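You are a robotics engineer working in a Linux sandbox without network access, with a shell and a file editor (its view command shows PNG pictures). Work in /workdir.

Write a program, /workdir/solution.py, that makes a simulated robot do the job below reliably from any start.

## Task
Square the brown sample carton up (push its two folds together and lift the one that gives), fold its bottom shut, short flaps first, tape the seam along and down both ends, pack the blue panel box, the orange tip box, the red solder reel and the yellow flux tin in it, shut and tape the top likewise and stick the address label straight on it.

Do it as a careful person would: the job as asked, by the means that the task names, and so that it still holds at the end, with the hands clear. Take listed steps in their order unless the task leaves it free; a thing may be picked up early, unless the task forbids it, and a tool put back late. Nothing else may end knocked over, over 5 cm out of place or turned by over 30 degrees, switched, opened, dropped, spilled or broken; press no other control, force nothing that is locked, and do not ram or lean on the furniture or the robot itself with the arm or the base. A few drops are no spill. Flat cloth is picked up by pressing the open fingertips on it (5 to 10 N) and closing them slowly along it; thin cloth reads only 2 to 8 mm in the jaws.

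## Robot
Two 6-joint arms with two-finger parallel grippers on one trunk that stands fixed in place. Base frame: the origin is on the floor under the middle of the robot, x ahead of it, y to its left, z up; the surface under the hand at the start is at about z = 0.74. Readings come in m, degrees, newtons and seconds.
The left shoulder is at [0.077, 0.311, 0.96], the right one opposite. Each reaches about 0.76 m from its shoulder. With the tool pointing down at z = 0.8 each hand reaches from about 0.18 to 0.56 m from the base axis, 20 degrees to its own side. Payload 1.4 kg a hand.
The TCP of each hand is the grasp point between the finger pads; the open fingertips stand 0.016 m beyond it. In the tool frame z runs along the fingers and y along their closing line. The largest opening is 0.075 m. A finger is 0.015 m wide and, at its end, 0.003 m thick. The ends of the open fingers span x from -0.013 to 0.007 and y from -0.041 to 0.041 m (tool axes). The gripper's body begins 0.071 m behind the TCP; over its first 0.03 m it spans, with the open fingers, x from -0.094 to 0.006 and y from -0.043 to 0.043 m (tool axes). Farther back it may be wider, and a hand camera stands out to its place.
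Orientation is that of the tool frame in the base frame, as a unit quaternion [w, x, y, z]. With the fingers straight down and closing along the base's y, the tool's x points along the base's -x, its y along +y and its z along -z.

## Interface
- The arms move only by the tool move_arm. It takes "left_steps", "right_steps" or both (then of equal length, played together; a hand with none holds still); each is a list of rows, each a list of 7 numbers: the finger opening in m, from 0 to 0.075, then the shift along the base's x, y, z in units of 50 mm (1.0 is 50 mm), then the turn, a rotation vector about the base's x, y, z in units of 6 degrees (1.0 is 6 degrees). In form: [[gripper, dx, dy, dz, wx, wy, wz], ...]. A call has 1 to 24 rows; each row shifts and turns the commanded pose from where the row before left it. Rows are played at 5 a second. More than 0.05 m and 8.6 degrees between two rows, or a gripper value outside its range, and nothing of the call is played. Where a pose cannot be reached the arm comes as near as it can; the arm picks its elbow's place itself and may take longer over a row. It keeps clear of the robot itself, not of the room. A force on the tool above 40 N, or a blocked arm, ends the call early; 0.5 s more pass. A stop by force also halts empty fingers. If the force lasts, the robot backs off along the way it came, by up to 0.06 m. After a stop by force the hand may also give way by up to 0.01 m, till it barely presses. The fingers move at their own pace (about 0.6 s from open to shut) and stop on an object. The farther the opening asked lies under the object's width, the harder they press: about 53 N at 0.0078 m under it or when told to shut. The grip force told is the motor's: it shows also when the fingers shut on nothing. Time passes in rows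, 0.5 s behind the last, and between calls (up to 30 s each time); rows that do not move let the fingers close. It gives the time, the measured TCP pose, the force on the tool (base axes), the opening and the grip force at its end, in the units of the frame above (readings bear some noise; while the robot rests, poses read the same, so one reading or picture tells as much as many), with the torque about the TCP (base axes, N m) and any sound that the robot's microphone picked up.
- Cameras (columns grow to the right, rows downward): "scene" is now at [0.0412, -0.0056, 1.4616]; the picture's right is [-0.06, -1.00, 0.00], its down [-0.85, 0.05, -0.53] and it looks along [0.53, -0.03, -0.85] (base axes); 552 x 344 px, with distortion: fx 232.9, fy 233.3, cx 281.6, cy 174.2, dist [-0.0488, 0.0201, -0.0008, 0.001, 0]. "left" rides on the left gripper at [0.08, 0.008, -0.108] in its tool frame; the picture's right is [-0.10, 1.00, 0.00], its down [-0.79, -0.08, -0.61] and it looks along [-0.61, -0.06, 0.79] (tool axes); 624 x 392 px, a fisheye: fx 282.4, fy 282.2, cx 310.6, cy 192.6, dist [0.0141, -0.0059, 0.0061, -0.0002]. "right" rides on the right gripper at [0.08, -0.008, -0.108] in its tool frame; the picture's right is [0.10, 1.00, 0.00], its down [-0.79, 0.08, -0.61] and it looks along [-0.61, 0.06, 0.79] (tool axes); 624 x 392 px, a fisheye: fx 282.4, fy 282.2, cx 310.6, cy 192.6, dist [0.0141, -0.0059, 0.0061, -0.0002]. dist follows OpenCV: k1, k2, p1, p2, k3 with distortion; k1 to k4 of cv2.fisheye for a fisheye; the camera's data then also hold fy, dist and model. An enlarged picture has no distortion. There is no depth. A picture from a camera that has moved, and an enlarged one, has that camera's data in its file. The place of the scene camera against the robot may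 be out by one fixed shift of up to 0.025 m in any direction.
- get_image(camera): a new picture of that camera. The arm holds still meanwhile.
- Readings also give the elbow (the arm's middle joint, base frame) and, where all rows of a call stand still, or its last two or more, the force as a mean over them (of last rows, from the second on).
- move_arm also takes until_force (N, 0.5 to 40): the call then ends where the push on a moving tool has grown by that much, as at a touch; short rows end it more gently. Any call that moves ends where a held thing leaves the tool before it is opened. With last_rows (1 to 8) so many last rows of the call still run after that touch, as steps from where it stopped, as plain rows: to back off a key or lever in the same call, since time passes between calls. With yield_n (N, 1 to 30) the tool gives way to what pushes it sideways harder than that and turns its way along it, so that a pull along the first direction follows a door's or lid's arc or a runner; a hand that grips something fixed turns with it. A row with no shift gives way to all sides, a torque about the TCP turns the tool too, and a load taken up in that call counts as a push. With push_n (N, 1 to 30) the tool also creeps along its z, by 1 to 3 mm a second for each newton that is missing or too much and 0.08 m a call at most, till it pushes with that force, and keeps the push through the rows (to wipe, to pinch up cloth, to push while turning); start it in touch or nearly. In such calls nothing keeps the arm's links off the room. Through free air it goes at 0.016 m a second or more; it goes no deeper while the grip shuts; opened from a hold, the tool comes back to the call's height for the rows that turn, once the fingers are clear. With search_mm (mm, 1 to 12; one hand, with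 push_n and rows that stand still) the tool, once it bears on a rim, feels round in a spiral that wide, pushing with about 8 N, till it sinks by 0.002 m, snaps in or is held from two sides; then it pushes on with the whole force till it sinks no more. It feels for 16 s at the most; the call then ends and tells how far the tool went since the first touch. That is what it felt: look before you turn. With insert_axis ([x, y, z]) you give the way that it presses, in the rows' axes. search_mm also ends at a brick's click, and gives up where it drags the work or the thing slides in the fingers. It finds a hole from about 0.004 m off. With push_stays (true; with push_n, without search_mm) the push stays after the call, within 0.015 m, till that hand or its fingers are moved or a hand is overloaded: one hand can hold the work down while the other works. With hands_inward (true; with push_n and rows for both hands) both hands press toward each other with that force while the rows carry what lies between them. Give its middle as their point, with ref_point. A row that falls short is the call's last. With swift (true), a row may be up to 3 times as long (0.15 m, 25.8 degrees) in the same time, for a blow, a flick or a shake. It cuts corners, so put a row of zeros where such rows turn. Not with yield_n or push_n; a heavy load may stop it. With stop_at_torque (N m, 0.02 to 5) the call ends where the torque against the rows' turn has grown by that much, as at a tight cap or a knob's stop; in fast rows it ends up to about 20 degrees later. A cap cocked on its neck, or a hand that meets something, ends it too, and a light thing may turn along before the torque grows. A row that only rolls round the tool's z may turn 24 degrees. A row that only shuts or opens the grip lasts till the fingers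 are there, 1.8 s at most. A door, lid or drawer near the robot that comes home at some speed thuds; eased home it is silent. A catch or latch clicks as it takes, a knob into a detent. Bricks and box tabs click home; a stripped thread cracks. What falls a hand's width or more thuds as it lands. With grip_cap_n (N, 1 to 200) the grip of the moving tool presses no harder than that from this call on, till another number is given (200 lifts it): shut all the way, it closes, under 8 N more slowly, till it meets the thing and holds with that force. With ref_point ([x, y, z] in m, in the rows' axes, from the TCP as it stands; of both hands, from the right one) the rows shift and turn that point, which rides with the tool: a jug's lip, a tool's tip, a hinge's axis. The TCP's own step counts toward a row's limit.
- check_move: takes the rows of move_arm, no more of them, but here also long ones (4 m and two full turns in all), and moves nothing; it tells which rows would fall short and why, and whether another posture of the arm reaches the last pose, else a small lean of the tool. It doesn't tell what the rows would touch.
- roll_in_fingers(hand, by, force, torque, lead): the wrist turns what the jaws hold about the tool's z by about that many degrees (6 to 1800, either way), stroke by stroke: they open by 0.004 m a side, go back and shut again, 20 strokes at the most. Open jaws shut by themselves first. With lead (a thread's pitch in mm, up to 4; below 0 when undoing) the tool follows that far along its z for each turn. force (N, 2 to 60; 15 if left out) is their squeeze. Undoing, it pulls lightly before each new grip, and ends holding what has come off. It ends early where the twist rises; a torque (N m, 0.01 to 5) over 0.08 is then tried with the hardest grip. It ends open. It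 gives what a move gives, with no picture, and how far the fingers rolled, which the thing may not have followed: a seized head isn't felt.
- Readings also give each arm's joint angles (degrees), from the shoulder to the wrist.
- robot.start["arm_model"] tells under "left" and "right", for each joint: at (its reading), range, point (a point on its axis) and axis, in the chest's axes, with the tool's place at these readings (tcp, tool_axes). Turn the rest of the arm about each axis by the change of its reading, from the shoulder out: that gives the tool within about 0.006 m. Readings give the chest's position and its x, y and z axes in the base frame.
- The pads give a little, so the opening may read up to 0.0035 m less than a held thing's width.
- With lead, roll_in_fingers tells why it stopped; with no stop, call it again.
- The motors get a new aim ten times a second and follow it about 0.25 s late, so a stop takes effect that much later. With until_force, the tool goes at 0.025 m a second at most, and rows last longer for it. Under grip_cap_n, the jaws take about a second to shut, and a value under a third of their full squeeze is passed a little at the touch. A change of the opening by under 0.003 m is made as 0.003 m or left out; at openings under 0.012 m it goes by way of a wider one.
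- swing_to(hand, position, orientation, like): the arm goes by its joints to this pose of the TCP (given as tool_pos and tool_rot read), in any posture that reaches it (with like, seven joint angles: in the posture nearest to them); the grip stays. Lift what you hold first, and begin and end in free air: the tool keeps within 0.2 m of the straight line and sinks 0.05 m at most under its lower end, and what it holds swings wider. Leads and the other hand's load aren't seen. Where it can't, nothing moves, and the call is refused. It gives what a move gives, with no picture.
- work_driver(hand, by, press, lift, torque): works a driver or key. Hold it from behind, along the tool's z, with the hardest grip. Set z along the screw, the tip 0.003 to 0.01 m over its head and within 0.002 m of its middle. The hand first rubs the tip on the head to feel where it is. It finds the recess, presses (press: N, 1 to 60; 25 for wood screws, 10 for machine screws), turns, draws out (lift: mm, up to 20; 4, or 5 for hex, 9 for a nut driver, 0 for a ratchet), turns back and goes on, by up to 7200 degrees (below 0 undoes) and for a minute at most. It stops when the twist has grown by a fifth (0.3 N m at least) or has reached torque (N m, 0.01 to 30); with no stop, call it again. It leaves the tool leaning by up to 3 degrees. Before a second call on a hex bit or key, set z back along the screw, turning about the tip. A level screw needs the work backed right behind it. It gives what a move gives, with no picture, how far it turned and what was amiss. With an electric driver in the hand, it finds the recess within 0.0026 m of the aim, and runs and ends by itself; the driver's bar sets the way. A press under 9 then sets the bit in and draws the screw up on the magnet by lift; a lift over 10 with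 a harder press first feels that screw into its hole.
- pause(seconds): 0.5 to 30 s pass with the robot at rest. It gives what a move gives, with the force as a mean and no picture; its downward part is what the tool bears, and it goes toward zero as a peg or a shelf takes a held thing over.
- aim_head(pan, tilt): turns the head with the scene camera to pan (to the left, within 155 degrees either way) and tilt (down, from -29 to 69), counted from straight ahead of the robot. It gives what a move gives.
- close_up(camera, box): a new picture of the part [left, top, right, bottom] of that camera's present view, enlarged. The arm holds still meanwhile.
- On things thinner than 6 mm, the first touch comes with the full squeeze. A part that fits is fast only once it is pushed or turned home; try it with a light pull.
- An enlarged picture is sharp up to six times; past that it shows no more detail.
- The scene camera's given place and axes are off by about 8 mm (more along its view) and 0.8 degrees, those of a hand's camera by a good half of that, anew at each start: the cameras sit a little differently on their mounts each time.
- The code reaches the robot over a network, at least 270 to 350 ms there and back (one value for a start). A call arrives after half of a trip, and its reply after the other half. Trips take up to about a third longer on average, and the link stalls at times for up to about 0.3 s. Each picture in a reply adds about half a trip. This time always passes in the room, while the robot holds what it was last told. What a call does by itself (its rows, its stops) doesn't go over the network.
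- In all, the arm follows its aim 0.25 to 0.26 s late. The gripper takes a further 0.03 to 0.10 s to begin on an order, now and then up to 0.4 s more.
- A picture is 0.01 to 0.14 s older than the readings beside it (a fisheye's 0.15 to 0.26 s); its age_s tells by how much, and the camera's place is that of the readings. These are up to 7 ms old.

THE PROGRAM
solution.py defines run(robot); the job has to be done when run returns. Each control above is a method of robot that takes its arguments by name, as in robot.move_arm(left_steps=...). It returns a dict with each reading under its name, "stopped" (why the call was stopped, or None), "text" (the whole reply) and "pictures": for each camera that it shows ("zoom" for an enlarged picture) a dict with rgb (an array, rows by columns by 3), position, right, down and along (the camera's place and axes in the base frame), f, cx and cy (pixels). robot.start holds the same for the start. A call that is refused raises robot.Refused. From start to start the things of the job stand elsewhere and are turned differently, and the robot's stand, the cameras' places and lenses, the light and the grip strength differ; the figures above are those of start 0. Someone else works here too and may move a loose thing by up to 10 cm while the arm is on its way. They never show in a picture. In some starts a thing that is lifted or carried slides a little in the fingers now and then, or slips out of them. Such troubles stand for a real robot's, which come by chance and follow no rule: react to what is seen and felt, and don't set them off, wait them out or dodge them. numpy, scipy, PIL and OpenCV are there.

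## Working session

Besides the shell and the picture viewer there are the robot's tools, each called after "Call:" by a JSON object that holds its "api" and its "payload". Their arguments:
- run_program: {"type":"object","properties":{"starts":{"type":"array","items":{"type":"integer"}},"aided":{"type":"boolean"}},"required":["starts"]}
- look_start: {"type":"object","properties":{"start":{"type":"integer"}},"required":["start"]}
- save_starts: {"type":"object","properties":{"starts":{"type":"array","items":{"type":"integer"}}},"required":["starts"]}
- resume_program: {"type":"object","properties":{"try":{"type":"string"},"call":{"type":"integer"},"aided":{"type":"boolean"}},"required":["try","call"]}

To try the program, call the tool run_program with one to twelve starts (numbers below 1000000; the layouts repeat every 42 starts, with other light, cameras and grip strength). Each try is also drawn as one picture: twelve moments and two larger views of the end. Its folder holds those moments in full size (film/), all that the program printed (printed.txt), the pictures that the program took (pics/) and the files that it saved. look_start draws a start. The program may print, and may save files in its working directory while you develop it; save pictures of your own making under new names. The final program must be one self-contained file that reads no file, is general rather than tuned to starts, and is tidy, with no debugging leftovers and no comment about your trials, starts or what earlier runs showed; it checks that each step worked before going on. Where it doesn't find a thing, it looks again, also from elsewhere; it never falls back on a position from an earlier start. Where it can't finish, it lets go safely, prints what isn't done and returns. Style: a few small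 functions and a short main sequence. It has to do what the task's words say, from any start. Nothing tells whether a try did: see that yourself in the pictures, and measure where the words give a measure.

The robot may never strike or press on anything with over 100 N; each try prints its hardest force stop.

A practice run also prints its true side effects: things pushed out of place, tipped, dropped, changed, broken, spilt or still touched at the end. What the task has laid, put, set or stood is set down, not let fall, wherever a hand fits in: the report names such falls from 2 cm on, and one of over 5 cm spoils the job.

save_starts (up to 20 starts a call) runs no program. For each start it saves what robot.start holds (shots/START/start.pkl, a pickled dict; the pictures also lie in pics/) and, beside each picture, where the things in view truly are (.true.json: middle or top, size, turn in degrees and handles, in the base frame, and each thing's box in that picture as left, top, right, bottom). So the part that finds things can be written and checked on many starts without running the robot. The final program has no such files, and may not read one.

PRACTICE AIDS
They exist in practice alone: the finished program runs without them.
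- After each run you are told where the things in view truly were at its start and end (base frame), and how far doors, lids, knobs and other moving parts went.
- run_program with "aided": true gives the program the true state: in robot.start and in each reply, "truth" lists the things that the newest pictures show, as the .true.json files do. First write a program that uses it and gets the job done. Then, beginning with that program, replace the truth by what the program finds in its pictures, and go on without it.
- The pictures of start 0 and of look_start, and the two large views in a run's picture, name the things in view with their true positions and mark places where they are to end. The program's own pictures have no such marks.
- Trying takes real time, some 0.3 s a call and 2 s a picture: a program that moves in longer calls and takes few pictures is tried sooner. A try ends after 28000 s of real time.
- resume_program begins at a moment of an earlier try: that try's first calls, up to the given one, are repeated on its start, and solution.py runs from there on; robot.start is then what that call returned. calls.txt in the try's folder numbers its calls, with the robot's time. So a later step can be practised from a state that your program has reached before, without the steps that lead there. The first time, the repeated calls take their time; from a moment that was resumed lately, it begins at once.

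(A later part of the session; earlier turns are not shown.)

```bash
cd /workdir && cat src/b_arms.py src/c_see.py
```

```text
# ---------------------------------------------------------------- moving the arms

class Arms:
    """Moves the soft arms: by checked ways through free air, and with feedback where they touch."""

    def __init__(self, robot):
        self.robot = robot
        self.reading = robot.start
        self.sent = {hand: (*self.pose(hand), min(.075, self.width(hand))) for hand in SIDE}
        self.lead = {hand: np.zeros(6) for hand in SIDE}       # how far the joints' commands run ahead
        self.aim = {}
        self.load = {}                                         # balls of what a hand holds
        self.unsure = set()                                    # hands whose commanded pose a stop has changed
        self.sounds = ''
        self.random = np.random.default_rng(0)

    def call(self, name, **arguments):
        reply = getattr(self.robot, name)(**arguments)
        if 't' in reply:
            self.reading = reply
            self.sounds += ''.join(line for line in reply['text'].split('\n') if line.startswith('heard'))
        return reply

    def pose(self, hand):
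        return vec(*self.reading[hand + '_tool_pos']), from_quaternion(self.reading[hand + '_tool_rot'])

    def point(self, hand, at=TIP):
        tcp, axes = self.pose(hand)
        return tcp + axes @ at

    def width(self, hand):
        return self.reading[hand + '_gripper_width']

    def play(self, paths, step, **options):
        """Runs each hand through its list of (tcp, axes, opening); False if that was cut short."""
        rows, poses = {hand: [] for hand in paths}, {hand: [] for hand in paths}
        last = {hand: self.sent[hand] for hand in paths}
        for stage in zip(*paths.values()):
            stage = dict(zip(paths, stage))
            moves = {hand: (to[0] - last[hand][0], rotvec(to[1] @ last[hand][1].T)) for hand, to in stage.items()}
            count = max(max(norm(shift), norm(turn) * .3) for shift, turn in moves.values()) // step + 1
            for hand, (shift, turn) in moves.items():
                tcp, axes, grip = last[hand]
                for part in np.arange(1, count + 1) / count:
                    opening = float(np.clip(grip + part * (stage[hand][2] - grip), 0, .075))
                    rows[hand].append([opening, *map(float, np.r_[shift / .05, np.degrees(turn) / 6] / count)])
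                    poses[hand].append((tcp + part * shift, cv2.Rodrigues(part * turn)[0] @ axes, opening))
            last = stage
        for first in range(0, len(rows[hand]), 24):
            reply = self.call('move_arm', **{h + '_steps': rows[h][first:first + 24] for h in paths}, **options)
            stopped = reply['stopped'] or 'out of reach' in reply['text']
            for hand in paths:
                end = poses[hand][:first + 24][-1]
                self.sent[hand] = (*self.pose(hand), end[2]) if stopped else end
            if stopped:
                self.unsure |= set(paths)
                return False
        return True

    def command(self, hand, aim):
        """The pose to ask for so that the hand comes to its aim and presses there."""
        q = joints(hand, aim)
        strain = np.degrees(jacobian(hand, q, aim.at)[:3].T @ aim.push / STIFFNESS)
        return (*forward(hand, np.clip(q + self.lead[hand] + strain, LOW + .5, HIGH - .5))[:2], aim.grip)

    def glide(self, *stages, step=.015, **options):
        """Straight from one stage ({hand: aim}) to the next, without feedback."""
        self.aim.update(stages[-1])
        return self.play({hand: [self.command(hand, stage[hand]) for stage in stages] for hand in stages[0]},
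                         step, **options)

    def correct(self, hand, aim, limit):
        """Adds to the lead what the hand lags behind its aim, except along its push. Returns that lag."""
        tcp, axes = self.pose(hand)
        error = np.r_[aim.point - tcp - axes @ aim.at, rotvec(aim.axes @ axes.T)]
        lag = error[:3].copy()
        jac = jacobian(hand, joints(hand, aim), aim.at)
        if aim.push.any():
            along = np.r_[unit(aim.push), NONE]
            spring = along @ np.linalg.inv(jac / STIFFNESS @ jac.T)
            error -= along * (spring @ error) / (spring @ along)
            lag -= along[:3] * (lag @ along[:3])
        lead = self.lead[hand] + .8 * np.degrees(np.linalg.solve(jac, error))
        force = np.linalg.lstsq(jac[:3].T / FRICTION[:, None], STIFFNESS * np.radians(lead) / FRICTION, rcond=None)[0]
        self.lead[hand] = lead * min(1, limit / (norm(force) + 1e-9))
        return norm(lag)

    def follow(self, *stages, within=.004, limit=14, tries=3, step=.012):
        """From stage to stage with feedback, straining by `limit` newtons at most. Returns the last lag."""
        for stage in stages:
            for _ in range(tries):
                self.glide(stage, step=step)
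                lag = max(self.correct(hand, aim, limit) for hand, aim in stage.items())
                if lag < within:
                    break
        return lag

    def grip(self, hand, width, **options):
        self.aim[hand] = self.aim[hand].opened(width)
        self.play({hand: [(*self.sent[hand][:2], width)]}, 1, **options)

    def wait(self, seconds):
        self.call('pause', seconds=seconds)

    def tool_balls(self, hand, width):
        return np.vstack([hand_balls(width), *([self.load[hand]] if hand in self.load else [])])

    def clearance(self, hand, q, width, obstacles, other=True):
        """The least gap to the obstacles, the trunk and the other arm, at each of the joint angles q."""
        balls = arm_balls(hand, q, self.tool_balls(hand, width))
        gaps = np.min([box.gap(balls).min(-1) for box in obstacles + TRUNK], 0)
        if other:
            other = OTHER[hand]
            still = arm_balls(other, inverse(other, *self.pose(other)), self.tool_balls(other, self.width(other)))
            apart = np.linalg.norm(balls[..., None, :3] - still[:, :3], axis=-1) - balls[..., 3:] - still[:, 3]
            gaps = np.minimum(gaps, apart.min((-1, -2)))
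        return gaps

    def plan(self, hand, aim, obstacles):
        """A short way in joint angles that keeps off everything, or None."""
        start, goal = inverse(hand, *self.pose(hand)), joints(hand, aim)
        width = max(aim.grip, self.width(hand))
        ends = self.clearance(hand, np.array([start, goal]), width, obstacles) - .004

        def route(vias):
            nodes = [start, *vias, goal]
            return np.vstack([np.linspace(a, b, int(np.abs((b - a) * vec(1, 1, 1, .6, .6, .4)).max() / 2.5) + 2)[1:]
                              for a, b in zip(nodes, nodes[1:])])

        def free(way, margin):
            run = np.linalg.norm(np.diff(forward(hand, way)[0], axis=0, prepend=self.pose(hand)[0][None]), axis=1).cumsum()
            need = np.minimum(margin, np.minimum(ends[0] + run / 6, ends[1] + (run[-1] - run) / 6))
            return all((self.clearance(hand, way[part], width, obstacles) > need[part]).all()
                       for part in (slice(2, None, 5), slice(None)))

        if free(route([]), .035):
            return route([])
        for margin, spread in ((.035, 12), (.03, 25), (.015, 15), (.015, 40)):
            tries = [np.clip(start + np.outer(np.sort(self.random.random(count)), goal - start)
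                             + self.random.normal(0, spread, (count, 6)) - vec(0, spread / 2, 0, 0, 0, 0),
                             LOW + 5, HIGH - 5) for count in (1, 2) * 100]
            for way in sorted(map(route, tries), key=len):
                if free(way, margin):
                    return way
        return None

    def travel(self, hand, aim, obstacles):
        """Takes one hand through free air to its aim."""
        for _ in range(3):
            way = self.plan(hand, aim, obstacles)
            if way is None:
                raise Trouble('no free way for the %s arm' % hand)
            self.lead[hand], self.aim[hand] = np.zeros(6), aim
            tcps, axes, _ = forward(hand, np.clip(way[::-2][::-1], LOW + .5, HIGH - .5))
            if self.play({hand: [(*pose, aim.grip) for pose in zip(tcps, axes)]}, .04):
                return self.settle(hand)
        raise Trouble('the %s arm was stopped on its way' % hand)

    def settle(self, hand):
        """After a stop, tells the robot afresh which pose is commanded."""
        if hand in self.unsure:
            tcp, axes, _ = self.sent[hand]
            try:
                self.call('swing_to', hand=hand, position=list(map(float, tcp)), orientation=to_quaternion(axes),
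                          like=self.reading[hand + '_joint angles'])
                self.unsure.discard(hand)
            except self.robot.Refused:
                pass


# ---------------------------------------------------------------- seeing

# log(red / green) and log(blue / green), counted from the table's
HUES = {'table': (0, 0), 'blue': (-.12, .25), 'grey': (.23, -.25), 'card': (.45, -.59), 'tape': (.62, -.83),
        'orange': (.78, -.96), 'red': (1.1, -.36), 'yellow': (.36, -1.3)}
COLOURS = [*HUES, 'dark', 'white']
FINGERS = np.array([(x, s * y, z) for s in (1, -1) for x, y, z in
                    ((.007, .003, .016), (-.008, .003, .016), (.007, .023, -.05), (-.07, .023, -.05))])


def logs(picture):
    return np.log(cv2.GaussianBlur(picture['rgb'].astype(np.float32), (0, 0), .8) + 8)


def table_colour(picture):
    """The commonest bluish colour."""
    light = logs(picture)
    blueness = light[..., 2] - light[..., 0]
    return np.median(light[blueness > .75 * np.percentile(blueness, 93)], 0)


class View:
    """A picture sorted into colours, with its camera corrected by `fix` (a shift and a turn)."""

    def __init__(self, picture, table, fix=np.zeros(6)):
        self.picture = picture
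        self.correct(fix)
        self.matrix = np.array([[picture['f'], 0, picture['cx']], [0, picture.get('fy', picture['f']), picture['cy']],
                                [0, 0, 1]])
        self.dist = vec(*picture.get('dist', np.zeros(5)))
        self.fisheye = picture.get('model') == 'fisheye'
        light = logs(picture) - table
        hue = light[..., (0, 2)] - light[..., 1:2]
        self.colour = np.argmin([((hue - centre) ** 2).sum(-1) for centre in HUES.values()], 0)
        grey = self.colour == COLOURS.index('grey')
        self.colour[grey & (light[..., 1] < -.05)] = COLOURS.index('dark')
        self.colour[grey & (light[..., 1] > .3)] = COLOURS.index('white')

    def correct(self, fix):
        self.origin = self.picture['position'] + fix[:3]
        self.axes = cv2.Rodrigues(fix[3:])[0] @ np.column_stack([self.picture[k] for k in ('right', 'down', 'along')])

    def project(self, points):
        local = (points - self.origin) @ self.axes
        flat = local[..., :2] / np.maximum(local[..., 2:], .01)
        radius, k = np.linalg.norm(flat, axis=-1, keepdims=True) + 1e-9, self.dist
        if self.fisheye:
            flat = flat / radius * np.arctan(radius) * np.polyval([*k[::-1], 1], np.arctan(radius) ** 2)
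        else:
            flat = flat * (1 + k[0] * radius ** 2 + k[1] * radius ** 4)
        return flat * np.diag(self.matrix)[:2] + self.matrix[:2, 2]

    def on_level(self, pixels, z):
        """Where the pixels' rays meet the height z."""
        undistort = cv2.fisheye.undistortPoints if self.fisheye else cv2.undistortPoints
        flat = undistort(np.reshape(pixels, (-1, 1, 2)).astype(float), self.matrix, self.dist)[:, 0]
        rays = np.c_[flat, np.ones(len(flat))] @ self.axes.T
        return self.origin + rays * (z - self.origin[2]) / rays[:, 2:]

    def has(self, colours):
        return np.isin(self.colour, [COLOURS.index(name) for name in colours.split()])

    def draw(self, solids):
        """The mask of convex solids, each given by its corners."""
        mask = np.zeros(self.colour.shape, np.uint8)
        for corners in solids:
            pixels = np.clip(self.project(corners) * 16, -1e6, 1e6).astype(np.int32)
            cv2.fillConvexPoly(mask, cv2.convexHull(pixels), 1, shift=4)
        return mask

    def share(self, solids, colours):
        """How much of the solids' outline has these colours."""
        mask = self.draw(solids) > 0
        return self.has(colours)[mask].mean() if mask.any() else 0.

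    def blobs(self, colours, z, outside=()):
        """The patches of these colours as points at height z, the largest first."""
        mask = cv2.morphologyEx((self.has(colours) > self.draw(outside)).astype(np.uint8), cv2.MORPH_OPEN, np.ones((2, 2)))
        count, labels, stats, _ = cv2.connectedComponentsWithStats(mask)
        order = 1 + np.argsort(-stats[1:, cv2.CC_STAT_AREA])
        return [self.on_level(np.argwhere(labels == i)[:, ::-1], z) for i in order[:8] if stats[i, cv2.CC_STAT_AREA] > 8]

    def fit(self, model, guesses, steps, outside=()):
        """The values for which model(values), a list of (colours, solids), covers its colours best.

        Returns them with the share of the outline that has the right colours, and with the score.
        """
        ignored = self.draw(outside) > 0
        worth = {colours: np.where(self.has(colours) & ~ignored, 1, np.where(self.has('table'), -1, -.3)).astype(np.float32)
                 for colours, _ in model(guesses[0])}

        def score(values):
            total, covered = 0., np.zeros(self.colour.shape, np.uint8)
            for colours, solids in model(values):
                mask = cv2.subtract(self.draw(solids), covered)
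                total += cv2.mean(worth[colours], mask)[0] * cv2.countNonZero(mask)
                covered |= mask
            return total

        def climb(values, sizes):
            best = score(values)
            moves = np.diag(steps)[np.nonzero(steps)]
            for size in sizes:
                before = None
                while before != best:
                    before = best
                    for move in np.vstack([moves, -moves]) * size:
                        while (tried := score(values + move)) > best:
                            best, values = tried, values + move
            return best, values

        _, values = max((climb(guess, (4, 2)) for guess in guesses), key=lambda found: found[0])
        best, values = climb(values, (1, .5, .25))
        return values, min(self.share(solids, colours) for colours, solids in model(values)), best

    def fingertip(self, tcp, axes, reach):
        """The pixel of the shut fingers' tip, within `reach` of where it should be, and how well the wedge fits."""
        tip = tcp + axes @ TIP
        pixel = self.project(tip)
        scale = self.matrix[0, 0] / ((tip - self.origin) @ self.axes[:, 2])
        half, room = int(.022 * scale), int(reach * scale)
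        edge = 2 * (half + room)
        column, row = np.clip(np.round(pixel), 0, np.array(self.colour.shape[::-1])).astype(int) + edge
        wedge = np.pad(self.draw([tcp + FINGERS @ axes.T]), edge)[row - half:row + half + 1, column - half:column + half + 1]
        ring = cv2.dilate(wedge, np.ones((half // 2 * 2 + 1,) * 2)) - wedge
        template = (wedge / max(wedge.sum(), 1) - ring / max(ring.sum(), 1)).astype(np.float32)
        dark = np.pad(self.has('dark').astype(np.float32), edge, constant_values=.5)
        half += room
        match = cv2.matchTemplate(dark[row - half:row + half + 1, column - half:column + half + 1], template, cv2.TM_CCORR)
        _, quality, _, place = cv2.minMaxLoc(match)
        return pixel + place - room, quality


def camera_fix(sightings):
    """The scene camera's shift and turn that put the fingertips, each a (view, tcp, axes), where they are seen."""
    fix = np.zeros(6)
    for reach in (.055, .015):
        found = [(view, tcp + axes @ TIP, *view.fingertip(tcp, axes, reach)) for view, tcp, axes in sightings]
        found = [entry for entry in found if entry[3] > .6]

        def misses(fix):
            for view, *_ in sightings:
                view.correct(fix)
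            return np.array([(view.project(tip) - pixel) / view.matrix[0, 0] * norm(tip - view.origin)
                             for view, tip, pixel, _ in found]).ravel()

        prior = vec(.02, .02, .02, .012, .012, .012)
        fix = least_squares(lambda fix: np.r_[misses(fix) / .003, fix / prior], fix, loss='soft_l1', x_scale=prior).x
        agreeing = (np.linalg.norm(misses(fix).reshape(-1, 2), axis=1) < .01).sum()
    return fix, agreeing
```

```bash
cd /workdir && cat dev/dbg.py dev/x1.py dev/t2.py dev/mk dev/v dev/last dev/state
```

```text
# ---- development hooks
import pickle, time, traceback
np.set_printoptions(precision=4, suppress=True, linewidth=220)
class D: n=0; truth={}; fresh={}; pics=[]; hist={}; t=0
def log(*a):
    s=' '.join(str(np.round(x,4)) if isinstance(x,(np.ndarray,float)) else str(x) for x in a)
    open('log.txt','a').write(s+'\n')
def mm(v): return np.round(np.asarray(v)*1000).astype(int)
_call=Arms.call
def call(s,name,**k):
    r=_call(s,name,**k); D.n+=1; D.t=r.get('t',D.t)
    T={t['name'].replace('brown sample carton','C'):t for t in r.get('truth',[])}
    if r.get('pictures'):
        D.fresh=T; D.truth.update(T)
        if getattr(D,'keep',0):
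            for pic in r['pictures'].values(): D.pics.append(dict(n=D.n,tag=getattr(D,'tag',''),pic=pic,truth=T,reading={k:v for k,v in s.reading.items() if k not in('pictures','text','truth','arm_model')}))
    extra=[l for l in r['text'].split('\n') if not l.startswith(('left_','right_','chest','head','t: ','left joints','right joints','truth','stops so far'))]
    if extra and name not in('close_up','get_image') and extra!=['heard: rip']: log('  !',D.n,name,str(extra)[:300])
    return r
Arms.call=call
def st(a,tag=''):
    o=[f'#{D.n} t={D.t}',tag]
    for h in SIDE:
        if h in a.aim: o+=[h[0].upper(),mm(a.point(h,a.aim[h].at)),'e',mm(a.point(h,a.aim[h].at)-a.aim[h].point),'F',np.round(a.reading[h+'_ft_force']).astype(int),'w',a.width(h)]
    log(*o)
def ct():
    c=D.fresh.get('C'); o=[]
    if c: o+=['C',c['centre'],c['yaw'],c['tilt']]
    o+=[''.join(w[0] for w in k.split()[1:])+'=%d'%t['now'] for k,t in sorted(D.fresh.items()) if 'now' in t]
    log('    true',*o)
def dump(): pickle.dump(D.pics,open('pics.pkl','wb'))
def run(robot):
    a=Arms(robot); D.keep=1
    room=[Box(vec(.5,0,.72),vec(.5,1,.1)),Box(vec(.85,0,.9),vec(.25,.3,.15)),Box(vec(.5,.75,1),vec(1,.2,1))]
    park=lambda h: Aim(vec(.25,.40*SIDE[h],.99),leaning(heading(-160*SIDE[h])))
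    t=time.time()
    for h in SIDE: a.travel(h,park(h),room)
    a.call('aim_head',pan=0,tilt=55); D.tag='wide'; ref=a.call('get_image',camera='scene')['pictures']['scene']
    def zoom(P,half):
        d=P-ref['position']; k=ref['f']/(d@ref['along']); u,v=k*(d@ref['right'])+ref['cx'],k*(d@ref['down'])+ref['cy']; k*=half
        return a.call('close_up',camera='scene',box=[int(max(0,u-1.6*k)),int(max(0,v-k)),int(min(552,u+1.6*k)),int(min(344,v+k))])
    D.tag='survey'
    for y in(.25,-.25): zoom(vec(.45,y,.75),.26)
    D.tag='cal'
    for L,R in (((.28,.12,.86),(.50,-.10,.86)),((.50,.10,.86),(.28,-.12,.86)),((.36,-.04,.86),(.44,-.30,.86)),((.38,.07,.97),(.38,-.07,.97)),((.50,.26,.86),(.38,.04,.86))):
        A={h:Aim(vec(*p),leaning(-X,15,-SIDE[h]*Y,35)) for h,p in zip(SIDE,(L,R))}
        for h in (SIDE if L[1]>.08 else ('right','left')): a.travel(h,A[h],room)
        st(a); zoom((vec(*L)+R)/2,.16)
    for h in SIDE: a.travel(h,park(h),room)
    log(time.time()-t); dump()
import pickle,glob,time
for f in 'a_geom','b_arms','c_see': exec(open(f'/workdir/src/{f}.py').read())
np.set_printoptions(precision=4,suppress=True,linewidth=200)
tiles=[]
for d in sorted(glob.glob('runs/044_*')):
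    P=pickle.load(open(d+'/pics.pkl','rb')); T=table_colour(P[0]['pic']); S=[]
    for p in P:
        if p['tag']=='cal':
            v=View(p['pic'],T)
            for h in SIDE: S.append((v,vec(*p['reading'][h+'_tool_pos']),from_quaternion(p['reading'][h+'_tool_rot'])))
    q0=[round(v.fingertip(p,R,.055)[1],2) for v,p,R in S]
    fix,n=camera_fix(S); print(d,np.exp(T).round(),fix,n,q0); row=[]; o=[]
    for v,p,R in S:
        px,q=v.fingertip(p,R,.015); tip=p+R@TIP; e=(v.on_level(px,tip[2])[0]-tip)[:2]; o.append(str(np.round(e*1000).astype(int)))
        im=np.pad(cv2.resize(v.picture['rgb'][...,::-1],None,fx=2,fy=2),((100,100),(100,100),(0,0))); c=(px*2+100).astype(int)
        cv2.polylines(im,[cv2.convexHull(((v.project(p+FINGERS@R.T)-v.project(tip)+px)*2+100.5).astype(np.int32))],True,(0,255,0))
        row.append(im[c[1]-90:c[1]+90,c[0]-90:c[0]+90])
    print('   ',*o); tiles.append(np.hstack(row))
    pickle.dump(fix,open(d+'/fix.pkl','wb'))
cv2.imwrite('view/a.png',np.vstack(tiles))
#!/bin/bash
cd /workdir; cat src/*.py "$@" > solution.py; python3 -m py_compile solution.py && python3 dev/names.py solution.py && date +%T
#!/bin/bash
# tile the last run's pictures: v cols width pattern [n-th last run]
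cd /workdir; R=$(dev/last ${4:-1}); python3 dev/tile.py view/a.png $1 $2 $(ls $R/pics/*.png | grep -v /000_ | grep -E "${3:-.}")
#!/bin/bash
ls -d /workdir/runs/* | sort | tail -${1:-1} | head -1
#!/usr/bin/env python3
import sys,pickle,glob
d=glob.glob('/workdir/runs/%03d_*'%int(sys.argv[1]))[0]
open('/workdir/dev/_state.py','w').write('STATE=%r\n'%pickle.load(open(d+'/state.pkl','rb'))[int(sys.argv[2])])
```

```bash
cd /workdir && cat dev/base.py dev/rig.py
```

```text
import numpy as np, cv2, pickle
from scipy.spatial.transform import Rotation as Ro
np.set_printoptions(precision=4,suppress=True,linewidth=200)
SIDE={'left':1,'right':-1}
def A(*a): return np.array(a,float)
def unit(v): v=np.asarray(v,float); return v/np.linalg.norm(v)
def rot(axis,deg): return Ro.from_rotvec(unit(axis)*np.radians(deg)).as_matrix()
X,Y,Z=np.eye(3)
def q2R(q): return Ro.from_quat([q[1],q[2],q[3],q[0]]).as_matrix()
def R2q(R): q=Ro.from_matrix(R).as_quat(); return [q[3],q[0],q[1],q[2]]
def rv(R): return Ro.from_matrix(R).as_rotvec()
def frame(z,x):
    z=unit(z); x=unit(np.asarray(x,float)-z*np.dot(x,z)); return np.column_stack([x,np.cross(z,x),z])
DOWN=frame(-Z,-X)
LO=A(-148,-88,2,-88,2,-118); HI=A(173,118,175,88,178,118)
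def fk(h,q,all=False):
    s=SIDE[h]; q=list(q)
    if len(q)==7: q=q[:2]+q[3:]
    R=rot(Z,-s*q[0]); p=A(.06,.3*s,.96)+R@A(.02,0,0); pts=[p]
    R=R@rot(Y,q[1]); p=p+R@A(0,0,.264); pts.append(p)
    R=R@rot(Y,q[2]-90); p=p+R@A(.245,0,.06); pts.append(p)
    R=R@rot(Y,q[3]); p=p+R@A(.074,0,0); pts.append(p)
    R=R@rot(Z,s*(q[4]-90))@rot(X,-s*q[5]); p=p+R@A(.1663,0,-.044)
    R=R@np.array([[0,0,1.],[0,1,0],[-1,0,0]])
    return (p,R,pts) if all else (p,R)
def ik(h,p,R):
    s=SIDE[h]; w=p-.1663*R[:,2]-.044*R[:,0]-A(.06,.3*s,.96)
    yaw=np.degrees(np.arctan2(w[1],w[0])); B=rot(Z,yaw); w=B.T@w; Rl=B.T@R
    side=np.degrees(np.arcsin(np.clip(Rl[1,2],-1,1))); pit=np.degrees(np.arctan2(-Rl[2,2],Rl[0,2]))
    if pit<-90: pit+=360
    M=(rot(Y,pit)@rot(Z,side)).T@Rl
    roll=np.degrees(np.arctan2(M[2,1],M[1,1]))
    u=w-rot(Y,pit)@A(.074,0,0)-A(.02,0,0); d=np.hypot(u[0],u[2]); l1,l2=.264,np.hypot(.245,.06)
    c=(l1*l1+d*d-l2*l2)/(2*l1*d)
    if abs(c)>1: return None
    q2=np.degrees(np.arctan2(u[0],u[2])-np.arccos(c))
    f=u-rot(Y,q2)@A(0,0,.264)
    fp=np.degrees(np.arctan2(-f[2],f[0])+np.arctan2(.06,.245))
    return A(-s*yaw,q2,(fp-q2+90+90)%360-90,(pit-fp+180)%360-180,90+s*side,-s*roll)
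def margin(h,p,R):
    q=ik(h,p,R)
    return -99 if q is None else min((q-LO).min(),(HI-q).min(),q[2]-16)

LOG=[]
def log(*a):
    s=' '.join(str(np.round(x,4)) if isinstance(x,(np.ndarray,float)) else str(x) for x in a)
    open('log.txt','a').write(s+'\n')
def lerp(a,b,t):
    return (a[0]+(b[0]-a[0])*t, Ro.from_rotvec(rv(b[1]@a[1].T)*t).as_matrix()@a[1], a[2]+(b[2]-a[2])*t)
class Rig:
    def __init__(s,robot):
        s.r=robot; s.last=robot.start; s.cmd={}; s.n=0; s.truth={}
        for h in SIDE: s.cmd[h]=(*s.pose(h),min(.075,s.last[h+'_gripper_width']))
        s.note(robot.start); s.scene=robot.start['pictures'].get('scene'); s.hist={}; s.mem={}
        if 'STATE' in globals():
            s.n,s.cmd,s.scene,s.mem=pickle.loads(STATE); s.scene['rgb']=np.zeros((344,552,3))
    def save(s):
        s.hist[s.n]=pickle.dumps((s.n,s.cmd,{k:v for k,v in s.scene.items() if k!='rgb'},s.mem)); pickle.dump(s.hist,open('state.pkl','wb'))
    def note(s,r):
        s.truth={t['name'].replace('brown sample carton','C'):t for t in r.get('truth',[])} or s.truth
    def pose(s,h): return np.array(s.last[h+'_tool_pos']),q2R(s.last[h+'_tool_rot'])
    def force(s,h): return np.array(s.last[h+'_ft_force'])
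    def width(s,h): return s.last[h+'_gripper_width']
    def call(s,name,**k):
        s.save(); r=getattr(s.r,name)(**k); s.n+=1; s.note(r)
        if 't' in r: s.last=r
        return r
    def go(s,left=None,right=None,step=.03,turn=7,**opt):
        """left/right: list of (p,R,grip); None keeps"""
        paths={h:(p if isinstance(p,list) else [p]) for h,p in (('left',left),('right',right)) if p is not None}
        cur={h:s.cmd[h] for h in paths}; pts={h:[cur[h]] for h in paths}; way=[]
        for k in range(max(map(len,paths.values()))):
            nxt={}
            for h,p in paths.items():
                w=tuple(p[min(k,len(p)-1)])+(None,None)
                nxt[h]=tuple(cur[h][i] if w[i] is None else w[i] for i in range(3))
            n=max(max(np.linalg.norm(nxt[h][0]-cur[h][0])/step,np.degrees(np.linalg.norm(rv(nxt[h][1]@cur[h][1].T)))/turn) for h in paths)
            n=max(1,int(np.ceil(n-1e-6)))
            for h in paths: pts[h]+=[lerp(cur[h],nxt[h],(i+1)/n) for i in range(n)]
            cur=nxt; way+=[k]*n
        N=len(pts[h])-1
        for a in range(0,N,24):
            b=min(N,a+24)
            rows={h+'_steps':[[float(np.clip(q[2],0,.075)),*map(float,(q[0]-p[0])/.05),*map(float,np.degrees(rv(q[1]@p[1].T))/6)] for p,q in zip(P[a:b],P[a+1:b+1])] for h,P in pts.items()}
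            r=s.call('move_arm',**rows,**opt)
            for h in paths: s.cmd[h]=pts[h][b]
            extra=[l for l in r['text'].split('\n') if not l.startswith(('left_','right_','chest','head','t: ','left joints','right joints','truth','stops so far'))]
            if extra: log('  !',s.n,str(extra)[:400])
            if any('out of reach' in l for l in extra) and not r['stopped']: r['stopped']='short'
            if r['stopped']:
                import re; m=re.search(r'row (\d+)',r['text']); s.done=way[min(N-1,a+(int(m[1])-1 if m else 0))]
                for h in paths: s.cmd[h]=(*s.pose(h),s.cmd[h][2])
                return False
        return True
    def hand(s,h,path,**k): return s.go(**{h:path},**k)
    def grip(s,h,w,**k): return s.hand(h,(None,None,w),**k)
    def shot(s,cam): return s.call('get_image',camera=cam)['pictures'][cam]
    def zoom(s,cam,box): return s.call('close_up',camera=cam,box=[int(b) for b in box])['pictures']['zoom']
    def st(s,tag=''):
        s.save()
        o=[f'#{s.n} t={s.last["t"]}',tag]
        for h in SIDE:
            p,R=s.pose(h); o+=[h[0].upper(),p,'e',np.round((p-s.cmd[h][0])*1000).astype(int),'F',np.round(s.force(h)).astype(int),'w',s.width(h)]
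        log(*o)
    def ct(s):
        c=s.truth.get('C'); o=[]
        if c: o+=['C',c['centre'],c['yaw'],c['tilt'],c['size']]
        o+=[''.join(w[0] for w in k.split()[1:])+'=%d'%t['now'] for k,t in sorted(s.truth.items()) if 'now' in t]
        log('   ',*o)
def project(pic,P):
    d=np.asarray(P,float)-pic['position']; x,y,z=d@pic['right'],d@pic['down'],d@pic['along']
    x,y=x/z,y/z; k=pic.get('dist')
    if k is not None and pic['model']=='fisheye':
        r=np.hypot(x,y)+1e-9; t=np.arctan(r); m=t*(1+k[0]*t**2+k[1]*t**4+k[2]*t**6+k[3]*t**8)/r; x,y=x*m,y*m
    elif k is not None:
        r2=x*x+y*y; m=1+k[0]*r2+k[1]*r2*r2+k[4]*r2**3
        x,y=x*m+2*k[2]*x*y+k[3]*(r2+2*x*x),y*m+k[2]*(r2+2*y*y)+2*k[3]*x*y
    return np.stack([pic['f']*x+pic['cx'],pic.get('fy',pic['f'])*y+pic['cy']],-1)
def rays(pic,uv):
    uv=np.asarray(uv,float); K=np.array([[pic['f'],0,pic['cx']],[0,pic.get('fy',pic['f']),pic['cy']],[0,0,1]]); k=pic.get('dist')
    f=uv.reshape(-1,1,2)
    if k is not None and pic['model']=='fisheye': n=cv2.fisheye.undistortPoints(f,K,np.array(k,float))
    else: n=cv2.undistortPoints(f,K,None if k is None else np.array(k,float))
    n=n.reshape(uv.shape)
    return n[...,:1]*np.array(pic['right'])+n[...,1:]*np.array(pic['down'])+np.array(pic['along'])
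def on_z(pic,uv,z):
    d=rays(pic,uv); o=np.array(pic['position']); return o+d*((z-o[2])/d[...,2:])
def look_pose(h,target,dist,az,el,roll=0):
    """tool pose so that the hand camera sits dist from target, looking along azimuth az, el below the horizon"""
    d=rot(Z,az)@rot(Y,el)@X; right=rot(d,roll)@rot(Z,az)@Y; C=np.column_stack([right,np.cross(d,right),d])
    s=SIDE[h]; Ct=np.column_stack([A(-.1*s,1,0),A(-.79,-.08*s,-.61),A(-.61,-.06*s,.79)]); U,_,V=np.linalg.svd(Ct); Ct=U@V
    R=C@Ct.T
    return np.asarray(target)-d*dist-R@A(.08,.008*s,-.108),R

def zoom_at(g,cam,P,half):
    ref=g.scene if cam=='scene' else g.shot(cam)
    u=project(ref,P); k=ref['f']/np.linalg.norm(np.asarray(P)-ref['position'])*half
    H,W=ref['rgb'].shape[:2]
    return g.zoom(cam,[max(0,u[0]-1.6*k),max(0,u[1]-k),min(W,u[0]+1.6*k),min(H,u[1]+k)])

def tipat(tip,R,w=None):
    return (np.asarray(tip)-R@A(-.003,0,.016),R,w)
def peek(g,tag='',P=A(.39,0,.80),half=.19):
    pic=zoom_at(g,'scene',P,half); g.st(tag); g.ct(); return pic

def tipof(g,h):
    p,R=g.pose(h); return p+R@A(-.003,0,.016)
KP=A(80,80,80,10,10,10)
def jac(h,q):
    p,R=fk(h,q); J=np.zeros((6,6))
    for j in range(6):
        d=np.array(q,float); d[j]+=.01; p2,R2=fk(h,d); J[:3,j]=(p2-p)/np.radians(.01); J[3:,j]=rv(R2@R.T)/np.radians(.01)
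    return J
def loaded(h,pose,F,at=None,T=np.zeros(3)):
    """command that makes the hand at pose push with F at point at"""
    p,R=pose[:2]; q=ik(h,p,R); at=p+R@A(-.003,0,.016) if at is None else at
    tau=jac(h,q).T@np.r_[F,np.cross(at-p,F)+T]
    return (*fk(h,q+np.degrees(tau/KP)),*pose[2:])
def springF(g,h):
    q=np.delete(g.last[h+'_joint angles'],2); qc=ik(h,*g.cmd[h][:2])
    return np.round(qc-q,1),np.round(np.linalg.solve(jac(h,q).T,KP*np.radians(qc-q)),1)
def resync(g):
    for h in SIDE: g.cmd[h]=(*g.pose(h),g.cmd[h][2])
def cpose(g):
    C=g.truth['C']; u=rot(Z,C['yaw'])@X; return A(*C['centre'][:2],.74),u,np.cross(Z,u)
ROL=A(.141,-.05,0)
def ggrasp(phi,flip,gx,gz=0.):
    z=A(np.sin(np.radians(phi)),0,-np.cos(np.radians(phi)))
    return A(gx,-.017,gz),frame(z,X if flip else -X)
def gunpose(P,m,beta):
    b=np.radians(beta); x=-(np.cos(b)*Z+np.sin(b)*m); y=np.sin(b)*Z-np.cos(b)*m
    R=np.column_stack([x,y,np.cross(x,y)]); return P-R@ROL,R
def comp(a,b,w=None): return (a[0]+a[1]@b[0],a[1]@b[1],w)
def up(a,dz,w=None): return (a[0]+Z*dz,a[1],w)
def guntruth(g):
    if 'red tape gun' not in g.truth: peek(g,'gun',A(.47,-.33,.78),.2)
    t=g.truth['red tape gun']; return A(*t['centre']),rot(Z,t['yaw'])
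def gt(g):
    t=g.truth.get('red tape gun'); log('    gun',t)
GCOM=A(.015,0,-.003)
def gunhand(G,k,F=np.zeros(3),W=4.):
    pose=comp(G,k,0); P=G[0]+G[1]@ROL; c=G[0]+G[1]@GCOM
    return loaded('right',pose,F,P,np.cross(c-P,W*Z)+0) if W==0 else loaded('right',pose,F+W*Z,P,np.cross(c-P,W*Z))
def gunread(g,k):
    p,R=g.pose('right'); Rg=R@k[1].T; return p-Rg@k[0],Rg
def roller(g,k):
    p,R=gunread(g,k); return p+R@ROL
def jmove(g,h,pose,n=8,**k):
    q0=ik(h,*g.cmd[h][:2]); q1=ik(h,*pose[:2]); w=pose[2] if len(pose)>2 else None
    return g.hand(h,[(*fk(h,q0+(q1-q0)*t),w) for t in np.linspace(0,1,n+1)[1:]],**k)
def wrench(g,h):
    q=np.delete(g.last[h+'_joint angles'],2); qc=ik(h,*g.cmd[h][:2]); return np.round(qc-q,1)

CORNER=A(.006,0,.015)
def sidehand(h,P,u,F,lean=30,roll=50,Fx=0*Z):
    """closed fingertips' corner at P, pushing along the carton's axis u (u points right)"""
    s=SIDE[h]; n=s*u; v=np.cross(Z,u)
    R=rot(np.cross(Z,n),-lean)@frame(-Z,-v*np.cos(np.radians(roll))+n*np.sin(np.radians(roll)))
    return loaded(h,(P-R@CORNER,R,0),F*n+Fx,P)
def both(c,u,half,F,**k):
    return {h:sidehand(h,c-SIDE[h]*half*u,u,F,**k) for h in SIDE}
def path2(L): return {h:[x[h] for x in L] for h in SIDE}
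def stand(g):
    """standing carton: centre on table, u (to the right wall), v"""
    T=g.truth; a,b=A(*T['C left wall']['centre']),A(*T['C right wall']['centre'])
    c=(a+b)/2; c[2]=.74; u=unit((b-a)*A(1,1,0)); return c,u,np.cross(Z,u)
def vee(H,u,th,F,off=0,w=.03):
    v=np.cross(Z,u); t=np.radians(th); e=H+.152*(np.cos(t)*u+np.sin(t)*Z); b=np.cos(t/2)*u+np.sin(t/2)*Z
    return loaded('right',tipat(e-b*((w/2)/np.tan(t/2)-off),rot(v,min(55,90-th/2))@frame(-Z,-v),w),F)
def through(g,tries=4,**k):
    """go on after stops for a lost hold"""
    for i in range(tries):
        if g.go(**k): return True
        for h in SIDE:
            if isinstance(k.get(h),list): k[h]=k[h][min(g.done,len(k[h])-1):]
def crease(a): return np.interp(a,[-5,10,35,90,140],[0,.26,.26,.17,.13])
def shortf(c,u,zh,a,r,k=1,lean=15,inpl=1.5,off=0):
    o={}; v=np.cross(Z,u)
    for h,s in SIDE.items():
        n=s*u; t=np.radians(a); R=rot(np.cross(Z,n),-lean)@rot(u,20)@frame(-Z,-v); nn=np.cos(t)*n-np.sin(t)*Z; e=np.sin(t)*n+np.cos(t)*Z
        o[h]=loaded(h,tipat(A(*c[:2],zh)-.112*n+r*e-(.005+off)*nn-.005*v,R,0),k*(nn*crease(a)/r-e*inpl*(a>5)*(a<80)))
    return o
def longf(c,u,zh,a,r,k=1,lean=30,inpl=2,off=0,near='right',dy=.015):
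    o={}; v=np.cross(Z,u)
    for h,s in SIDE.items():
        n=v if h==near else -v; t=np.radians(a); R=rot(v,-s*lean)@rot(u,25)@frame(-Z,-v); nn=np.cos(t)*n-np.sin(t)*Z; e=np.sin(t)*n+np.cos(t)*Z
        o[h]=loaded(h,tipat(A(*c[:2],zh)-.0765*n+r*e-(.004+.008*np.cos(t)+off)*nn-s*dy*u,R,0),k*(nn*1.5*crease(a)/r-e*inpl*(a>5)*(a<80)))
    return o
def longf(c,u,zh,a,r,k=1,inpl=1.5,off=0,M=1.5):
    o={}; v=np.cross(Z,u); t=np.radians(a)
    for h,s in SIDE.items():
        n=-s*v; nn=np.cos(t)*n-np.sin(t)*Z; e=np.sin(t)*n+np.cos(t)*Z
        R=rot(u,22-min(a,90)/9 if h=='left' else 25+min(a,90)/4.5)@rot(v,-s*32)@frame(-Z,-s*u)
        over=.011*max(0,1-a/40)*(h=='left')
        o[h]=loaded(h,tipat(A(*c[:2],zh)-.0765*n+r*e-(.005+over+off)*nn,R,0),k*(nn*M*crease(a)/r-e*inpl*(a>5)*(a<80)))
    return o
def long1(c,u,zh,h,a,r=.06,k=1,off=0,M=1.5,dz=0):
    """hand h folds its long flap, the other backs the opposite wall"""
    v=np.cross(Z,u); t=np.radians(a); o={}; s=SIDE[h]; n=-s*v
    ori=lambda h,p: rot(u,p)@rot(v,-SIDE[h]*32)@frame(-Z,-SIDE[h]*u)
    nn=np.cos(t)*n-np.sin(t)*Z; e=np.sin(t)*n+np.cos(t)*Z; C=A(*c[:2],zh+dz)
    F=k*(nn*M*crease(a)/r-e*3*np.interp(a,[0,10,45,80],[0,1,.5,0]))
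    over=.011*max(0,1-a/40)*(h=='left')
    o[h]=loaded(h,tipat(C-.0765*n+r*e-(.005+over+off)*nn,ori(h,22-min(a,90)/9 if h=='left' else 25+min(a,90)/6),0),F)
    b='left' if h=='right' else 'right'
    o[b]=loaded(b,tipat(C+(.0785+.003+off+.011*(b=='left'))*n-.02*Z,ori(b,18 if b=='left' else 38),0),-n*(F@n))
    return o
def ori(n,lean,tilt,xdir):
    """tool down, tip leaning toward n by lean and toward -xdir by tilt; tool x near xdir"""
    return rot(np.cross(Z,n),-lean)@rot(np.cross(Z,-xdir),-tilt)@frame(-Z,xdir)
def longg(c,u,zh,a,r,k=1,inpl=2.5,off=0,M=1.5,dz=0):
    o={}; v=np.cross(Z,u); t=np.radians(a)
    for h,s in SIDE.items():
        n=-s*v; nn=np.cos(t)*n-np.sin(t)*Z; e=np.sin(t)*n+np.cos(t)*Z
        R=ori(n,22+min(a,90)/9,28,-u) if h=='left' else ori(n,30+min(a,90)/9,0,u)
        o[h]=loaded(h,tipat(A(*c[:2],zh+dz)-.0765*n+r*e-(.005+off)*nn,R,0),k*(nn*M*crease(a)/r-e*inpl*np.interp(a,[0,10,45,80],[0,1,.6,0])))
    return o
def tipforce(h,pose,dq):
    p,R=pose[:2]; J=jac(h,ik(h,p,R)); d=R@A(-.003,0,.016); Jt=J[:3]+np.cross(J[3:].T,d).T
    return np.linalg.lstsq(Jt.T,KP*np.radians(dq),rcond=None)[0]
def track(g,ways,tol=.004,cap=14,reps=4,gain=.8,fresh=False,verbose=True,**opt):
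    """ways: list of {hand: pose}; the command runs ahead of the wish by what the arm was seen to lag"""
    B=g.mem.setdefault('bias',{})
    if fresh: B.clear()
    for w in ways:
        for i in range(reps):
            q={h:ik(h,*w[h][:2]) for h in w}
            g.go(**{h:(*fk(h,q[h]+B.get(h,0)),w[h][2]) for h in w},**{'step':.012,**opt})
            err={h:tipof(g,h)-w[h][0]-w[h][1]@A(-.003,0,.016) for h in w}; full=False
            for h in w:
                b=B.get(h,0)+gain*(q[h]-ik(h,*g.pose(h))); f=np.linalg.norm(tipforce(h,w[h],b))
                B[h]=b*min(1,cap/max(f,1e-6)); full|=f>cap
            if max(map(np.linalg.norm,err.values()))<tol: break
        if verbose: log('  tr',i+1,*[x for h in w for x in (h[0],np.round(err[h]*1000).astype(int),np.round(tipforce(h,w[h],B[h]),1))])
    return not full
def longt(c,u,zh,a,r,off=0,dz=0):
    o={}; v=np.cross(Z,u); t=np.radians(a)
    for h,s in SIDE.items():
        n=-s*v; nn=np.cos(t)*n-np.sin(t)*Z; e=np.sin(t)*n+np.cos(t)*Z
        R=ori(n,22+min(a,90)/9,28,-u) if h=='left' else ori(n,30+min(a,90)/9,0,u)
        o[h]=tipat(A(*c[:2],zh+dz)-.0765*n+r*e-(.005+off)*nn,R,0)
    return o
def holdp(c,u,zh,a,s=-.085,r=.056,dz=0,tilt=42):
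    t=np.radians(a); v=np.cross(Z,u)
    return tipat(A(*c[:2],zh+dz+r*np.cos(t)+.003*np.sin(t))+s*u,ori(v,0,tilt,-u),min(.075,2*(.0765-r*np.sin(t)+.003*np.cos(t))))
def getgun(g):
    G=(A(.419,-.306,.769),rot(Z,10))
    k=ggrasp(20,0,-.085,-.002); jmove(g,'right',up(comp(G,k),.25,.06)); g.hand('right',up(comp(G,k),.08))
    g.shot('right'); G=guntruth(g); gt(g); a=comp(G,k); g.hand('right',[up(a,.08),up(a,0)]); g.grip('right',0)
    c=G[0]+G[1]@A(.037,.0075,0)
    def turned(d): R=rot(Z,d); return c+R@(G[0]-c),R@G[1]
    g.hand('right',[up(comp(turned(d),k),.004) for d in (15,30,45,55)],turn=4)
    g.grip('right',.06); g.hand('right',up(g.cmd['right'],.12)); g.shot('right'); gt(g)
    G=guntruth(g); k=ggrasp(10,1,-.05,-.004); a=comp(G,k)
    jmove(g,'right',up(a,.12,.06)); g.hand('right',up(a,0)); g.grip('right',0); g.st('grip'); g.mem['k']=k; g.mem['G']=G
    g.hand('right',up(a,.2),step=.015)
TIP=A(-.003,0,.016)
FRIC=A(1,1,1,.15,.15,.15)
def jat(h,q,at):
    J=jac(h,q); J[:3]+=np.cross(J[3:].T,fk(h,q)[1]@at).T; return J
def servo(g,ways,tol=.004,cap=14,reps=3,gain=.8,fresh=False,verbose=True,**opt):
    """ways: list of {hand: (p,R,w[,at,F])}: the point at is held to its path, except along F, where it presses"""
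    B=g.mem.setdefault('bias',{})
    if fresh: B.clear()
    for w in ways:
        w={h:(*x,TIP,0*Z) if len(x)==3 else x for h,x in w.items()}
        q={h:ik(h,*w[h][:2]) for h in w}; J={h:jat(h,q[h],w[h][3]) for h in w}
        for i in range(reps):
            if not g.go(**{h:(*fk(h,q[h]+B.get(h,0)+np.degrees(J[h][:3].T@w[h][4]/KP)),w[h][2]) for h in w},**{'step':.012,**opt}): log('STOP',g.last['stopped'])
            err={}; full=False; out=[]
            for h,(p,R,_,at,F) in w.items():
                pm,Rm=g.pose(h); e=np.r_[p+R@at-pm-Rm@at,rv(R@Rm.T)]; raw=e[:3].copy()
                K=np.linalg.inv(J[h]@np.diag(1/KP)@J[h].T)
                if F.any():
                    n=np.r_[unit(F),0,0,0]; e-=n*(n@K@e)/(n@K@n); err[h]=raw-unit(F)*(raw@unit(F))
                else: err[h]=raw
                b=B.get(h,0)+gain*np.degrees(np.linalg.solve(J[h],e))
                f=np.linalg.lstsq(J[h][:3].T/FRIC[:,None],KP*np.radians(b)/FRIC,rcond=None)[0]
                B[h]=b*min(1,cap/max(np.linalg.norm(f),1e-6)); full|=np.linalg.norm(f)>cap
                out+=[h[0],np.round(-raw*1000).astype(int),np.round(f+F,1)]
            if max(map(np.linalg.norm,err.values()))<tol: break
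        if verbose: log('  sv',g.n,i+1,*out)
    return not full
def gunway(k,P,m,b,F=0*Z):
    p,R,_=comp(gunpose(P,m,b),k); return (p,R,0,R.T@(P-p),F)
def line(a,b,r,n): return np.c_[np.linspace(a,b,n),np.full(n,r)]
def handballs(w):
    o=[line((-.044,0,-.11),(-.044,0,-.166),.04,3),line((0,0,-.13),(.09,0,-.125),.012,5),A((.09,0,-.125,.024))]
    for s in (1,-1):
        y=s*w/2
        o+=[line((.003,y+s*.002,.013),(-.003,y+s*.015,-.06),0,7),line((-.006,y+s*.002,.013),(-.085,y+s*.015,-.06),0,7),line((-.01,s*.028,-.086),(-.078,s*.028,-.086),.021,3)]
        o[-3][:,3]=o[-2][:,3]=np.linspace(.003,.014,7)
    return np.vstack(o)
def place(B,p,R): return np.c_[B[:,:3]@R.T+p,B[:,3]]
def armballs(h,p,R,w):
    q=ik(h,p,R); _,_,(s,e,f,g)=fk(h,q,True); n=unit(np.cross(np.cross(f-e,e-s),f-e))
    return np.vstack([line(s,e,.042,7),line(e+.03*n,f,.042,7),A((*e,.055)),line(f,g,.045,2),place(handballs(w),p,R)])
GUN=np.vstack([line((-.14,-.017,0),(-.02,-.017,0),.02,6),A((.141,-.05,0,.02),(.09,-.03,0,.03))]+[A((.037+.028*np.cos(a),.0075+.028*np.sin(a),0,.033)) for a in np.arange(6)*np.pi/3])
def gap(a,b): return (np.linalg.norm(a[:,None,:3]-b[None,:,:3],axis=2)-a[:,3:]-b[None,:,3]).min()
def boxgap(a,c,half,R=np.eye(3)):
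    d=np.abs((a[:,:3]-c)@R)-half; return (np.linalg.norm(np.maximum(d,0),axis=1)+np.minimum(d.max(1),0)-a[:,3]).min()
def bodygap(a): return min(boxgap(a,A(0,0,.88),A(.15,.4,.025)),boxgap(a,A(0,0,1.2),A(.03,.03,.3)))
```

```bash
cd /workdir && python3 dev/t2.py; ls runs | tail -12; ls runs/044_*; python3 - <<'E'
import pickle,glob
P=pickle.load(open(sorted(glob.glob('/workdir/runs/044_*'))[0]+'/pics.pkl','rb'))
for k,t in P[0]['truth'].items(): print(k,t)
print({k:v for k,v in P[0]['pic'].items() if k!='rgb'})
print({k:v for k,v in P[1]['pic'].items() if k!='rgb'}, P[1]['pic']['rgb'].shape)
E
```

```text
runs/044_start14 [109. 138. 174.] [ 0.0171  0.0115 -0.0313 -0.0016 -0.0002  0.0048] 9 [0.93, 0.85, 0.89, 0.87, 0.94, 0.89, 0.87, 0.91, 0.85, 0.88]
    [2 2] [-1 -3] [0 5] [ 2 -3] [ 1 10] [-1  1] [-2  3] [-1 -4] [ 0 -2] [ 0 -7]
runs/044_start15 [114. 135. 162.] [-0.0181  0.0011 -0.0305  0.0001  0.0005  0.008 ] 10 [0.9, 0.89, 0.91, 0.89, 0.86, 0.86, 0.87, 0.83, 0.89, 0.84]
    [3 2] [ 0 -2] [-1  3] [ 3 -2] [-1  7] [-2  1] [-2  2] [ 0 -3] [-1 -2] [ 2 -3]
runs/044_start2 [ 96. 123. 159.] [ 0.0424 -0.0026 -0.0383  0.0067 -0.0057 -0.0096] 8 [0.92, 0.91, 0.88, 0.9, 0.92, 0.81, 0.9, 0.92, 0.52, 0.93]
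    [4 2] [-1 -6] [-8  2] [ 4 -2] [ 0 14] [ 2 -1] [-3  5] [ 1 -4] [18  7] [-1 -7]
runs/044_start7 [126. 163. 207.] [ 0.0096  0.0107 -0.0163 -0.0087  0.0013 -0.0014] 7 [0.92, 0.88, 0.89, 0.92, 0.87, 0.84, 0.88, 0.87, 0.84, 0.92]
    [1 3] [-2 -9] [0 3] [ 2 -9] [0 8] [0 5] [-2  3] [ -1 -12] [1 1] [  1 -15]
041_start0
042_start0
043_start1
043_start13
043_start15
043_start2
043_start8
043_start9
044_start14
044_start15
044_start2
044_start7
runs/044_start14:
calls.txt
film
film.png
fix.pkl
log.txt
pics
pics.pkl
printed.txt
solution.py

runs/044_start15:
calls.txt
film
film.png
fix.pkl
log.txt
pics
pics.pkl
printed.txt
solution.py

runs/044_start2:
calls.txt
film
film.png
fix.pkl
log.txt
pics
pics.pkl
printed.txt
solution.py

runs/044_start7:
calls.txt
film
film.png
fix.pkl
log.txt
pics
pics.pkl
printed.txt
solution.py
C {'name': 'brown sample carton', 'centre': [0.418, -0.033, 0.742], 'size': [0.22, 0.096, 0.004], 'yaw': -79.0, 'tilt': 0, 'foot_top_z': [0.74, 0.743]}
blue panel box {'name': 'blue panel box', 'centre': [0.508, 0.356, 0.759], 'size': [0.08, 0.046, 0.038], 'yaw': -116.0, 'tilt': 0, 'foot_top_z': [0.74, 0.778]}
C inside {'name': 'brown sample carton inside', 'top': [0.377, -0.041, 0.818], 'size': [0.208, 0.138], 'yaw': -79.0}
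orange tip box {'name': 'orange tip box', 'centre': [0.378, -0.578, 0.752], 'size': [0.1, 0.032, 0.024], 'yaw': 45.0, 'tilt': 0, 'foot_top_z': [0.74, 0.764]}
red solder reel {'name': 'red solder reel', 'centre': [0.656, 0.013, 0.756], 'size': [0.052, 0.052, 0.032], 'yaw': -58.0, 'tilt': 0, 'foot_top_z': [0.74, 0.772]}
yellow flux tin {'name': 'yellow flux tin', 'centre': [0.632, -0.551, 0.755], 'size': [0.048, 0.048, 0.03], 'yaw': -172.0, 'tilt': 0, 'foot_top_z': [0.74, 0.77]}
address label {'name': 'address label', 'centre': [0.37, 0.19, 0.815], 'size': [0.062, 0.1, 0.0], 'yaw': -79.0, 'tilt': 0, 'foot_top_z': [0.814, 0.816]}
C right bottom flap {'name': 'brown sample carton right bottom flap', 'centre': [0.372, -0.23, 0.744], 'handles': [[0.338, -0.212, 0.744]], 'moves': 'turns', 'axis': [-0.19, 0.98, -0.03], 'pivot': [0.409, -0.223, 0.744], 'now': -0.0, 'shut_open': [90.0, 0.0]}
label feeder {'name': 'label feeder', 'centre': [0.403, 0.197, 0.777], 'size': [0.12, 0.118, 0.075], 'yaw': -79.0, 'tilt': 0, 'foot_top_z': [0.74, 0.815]}
red tape gun {'name': 'red tape gun', 'centre': [0.469, -0.356, 0.769], 'size': [0.307, 0.125, 0.058], 'yaw': 10.0, 'tilt': 0, 'foot_top_z': [0.74, 0.798], 'handles': [[0.38, -0.389, 0.769]]}
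C back bottom flap {'name': 'brown sample carton back bottom flap', 'centre': [0.361, -0.196, 0.751], 'handles': [[0.339, -0.237, 0.751]], 'moves': 'turns', 'axis': [0.19, -0.98, 0.0], 'pivot': [0.399, -0.189, 0.751], 'now': 0.0, 'shut_open': [90.0, 0.0]}
C right wall {'name': 'brown sample carton right wall', 'centre': [0.453, -0.215, 0.744], 'moves': 'turns', 'axis': [-0.98, -0.19, 0.0], 'pivot': [0.439, -0.141, 0.743], 'now': 2.0, 'shut_open': [90.0, 0.0]}
C back wall {'name': 'brown sample carton back wall', 'centre': [0.446, -0.18, 0.751], 'moves': 'turns', 'axis': [-0.98, -0.19, 0.0], 'pivot': [0.467, -0.288, 0.749], 'now': 178.0, 'shut_open': [90.0, 0.0]}
C back top flap {'name': 'brown sample carton back top flap', 'centre': [0.531, -0.164, 0.751], 'handles': [[0.56, -0.159, 0.751]], 'moves': 'turns', 'axis': [-0.19, 0.98, 0.0], 'pivot': [0.494, -0.171, 0.751], 'now': 0.0, 'shut_open': [90.0, 0.0]}
{'position': array([ 4.6400e-02, -1.0000e-04,  1.4665e+00]), 'right': array([-0.0018, -1.    ,  0.    ]), 'down': array([-0.8195,  0.0015, -0.5731]), 'along': array([ 0.5731, -0.001 , -0.8195]), 'f': 257.3, 'cx': 281.6, 'cy': 174.2, 'fy': 257.6, 'dist': array([-0.0488,  0.0201, -0.0008,  0.001 ,  0.    ]), 'model': 'radial', 'age_s': 0.032}
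{'position': array([ 4.6400e-02, -1.0000e-04,  1.4665e+00]), 'right': array([-0.0018, -1.    ,  0.    ]), 'down': array([-0.8195,  0.0015, -0.5731]), 'along': array([ 0.5731, -0.001 , -0.8195]), 'f': 527.5, 'cx': 445.6, 'cy': 120.3, 'age_s': 0.042} (347, 552, 3)
```

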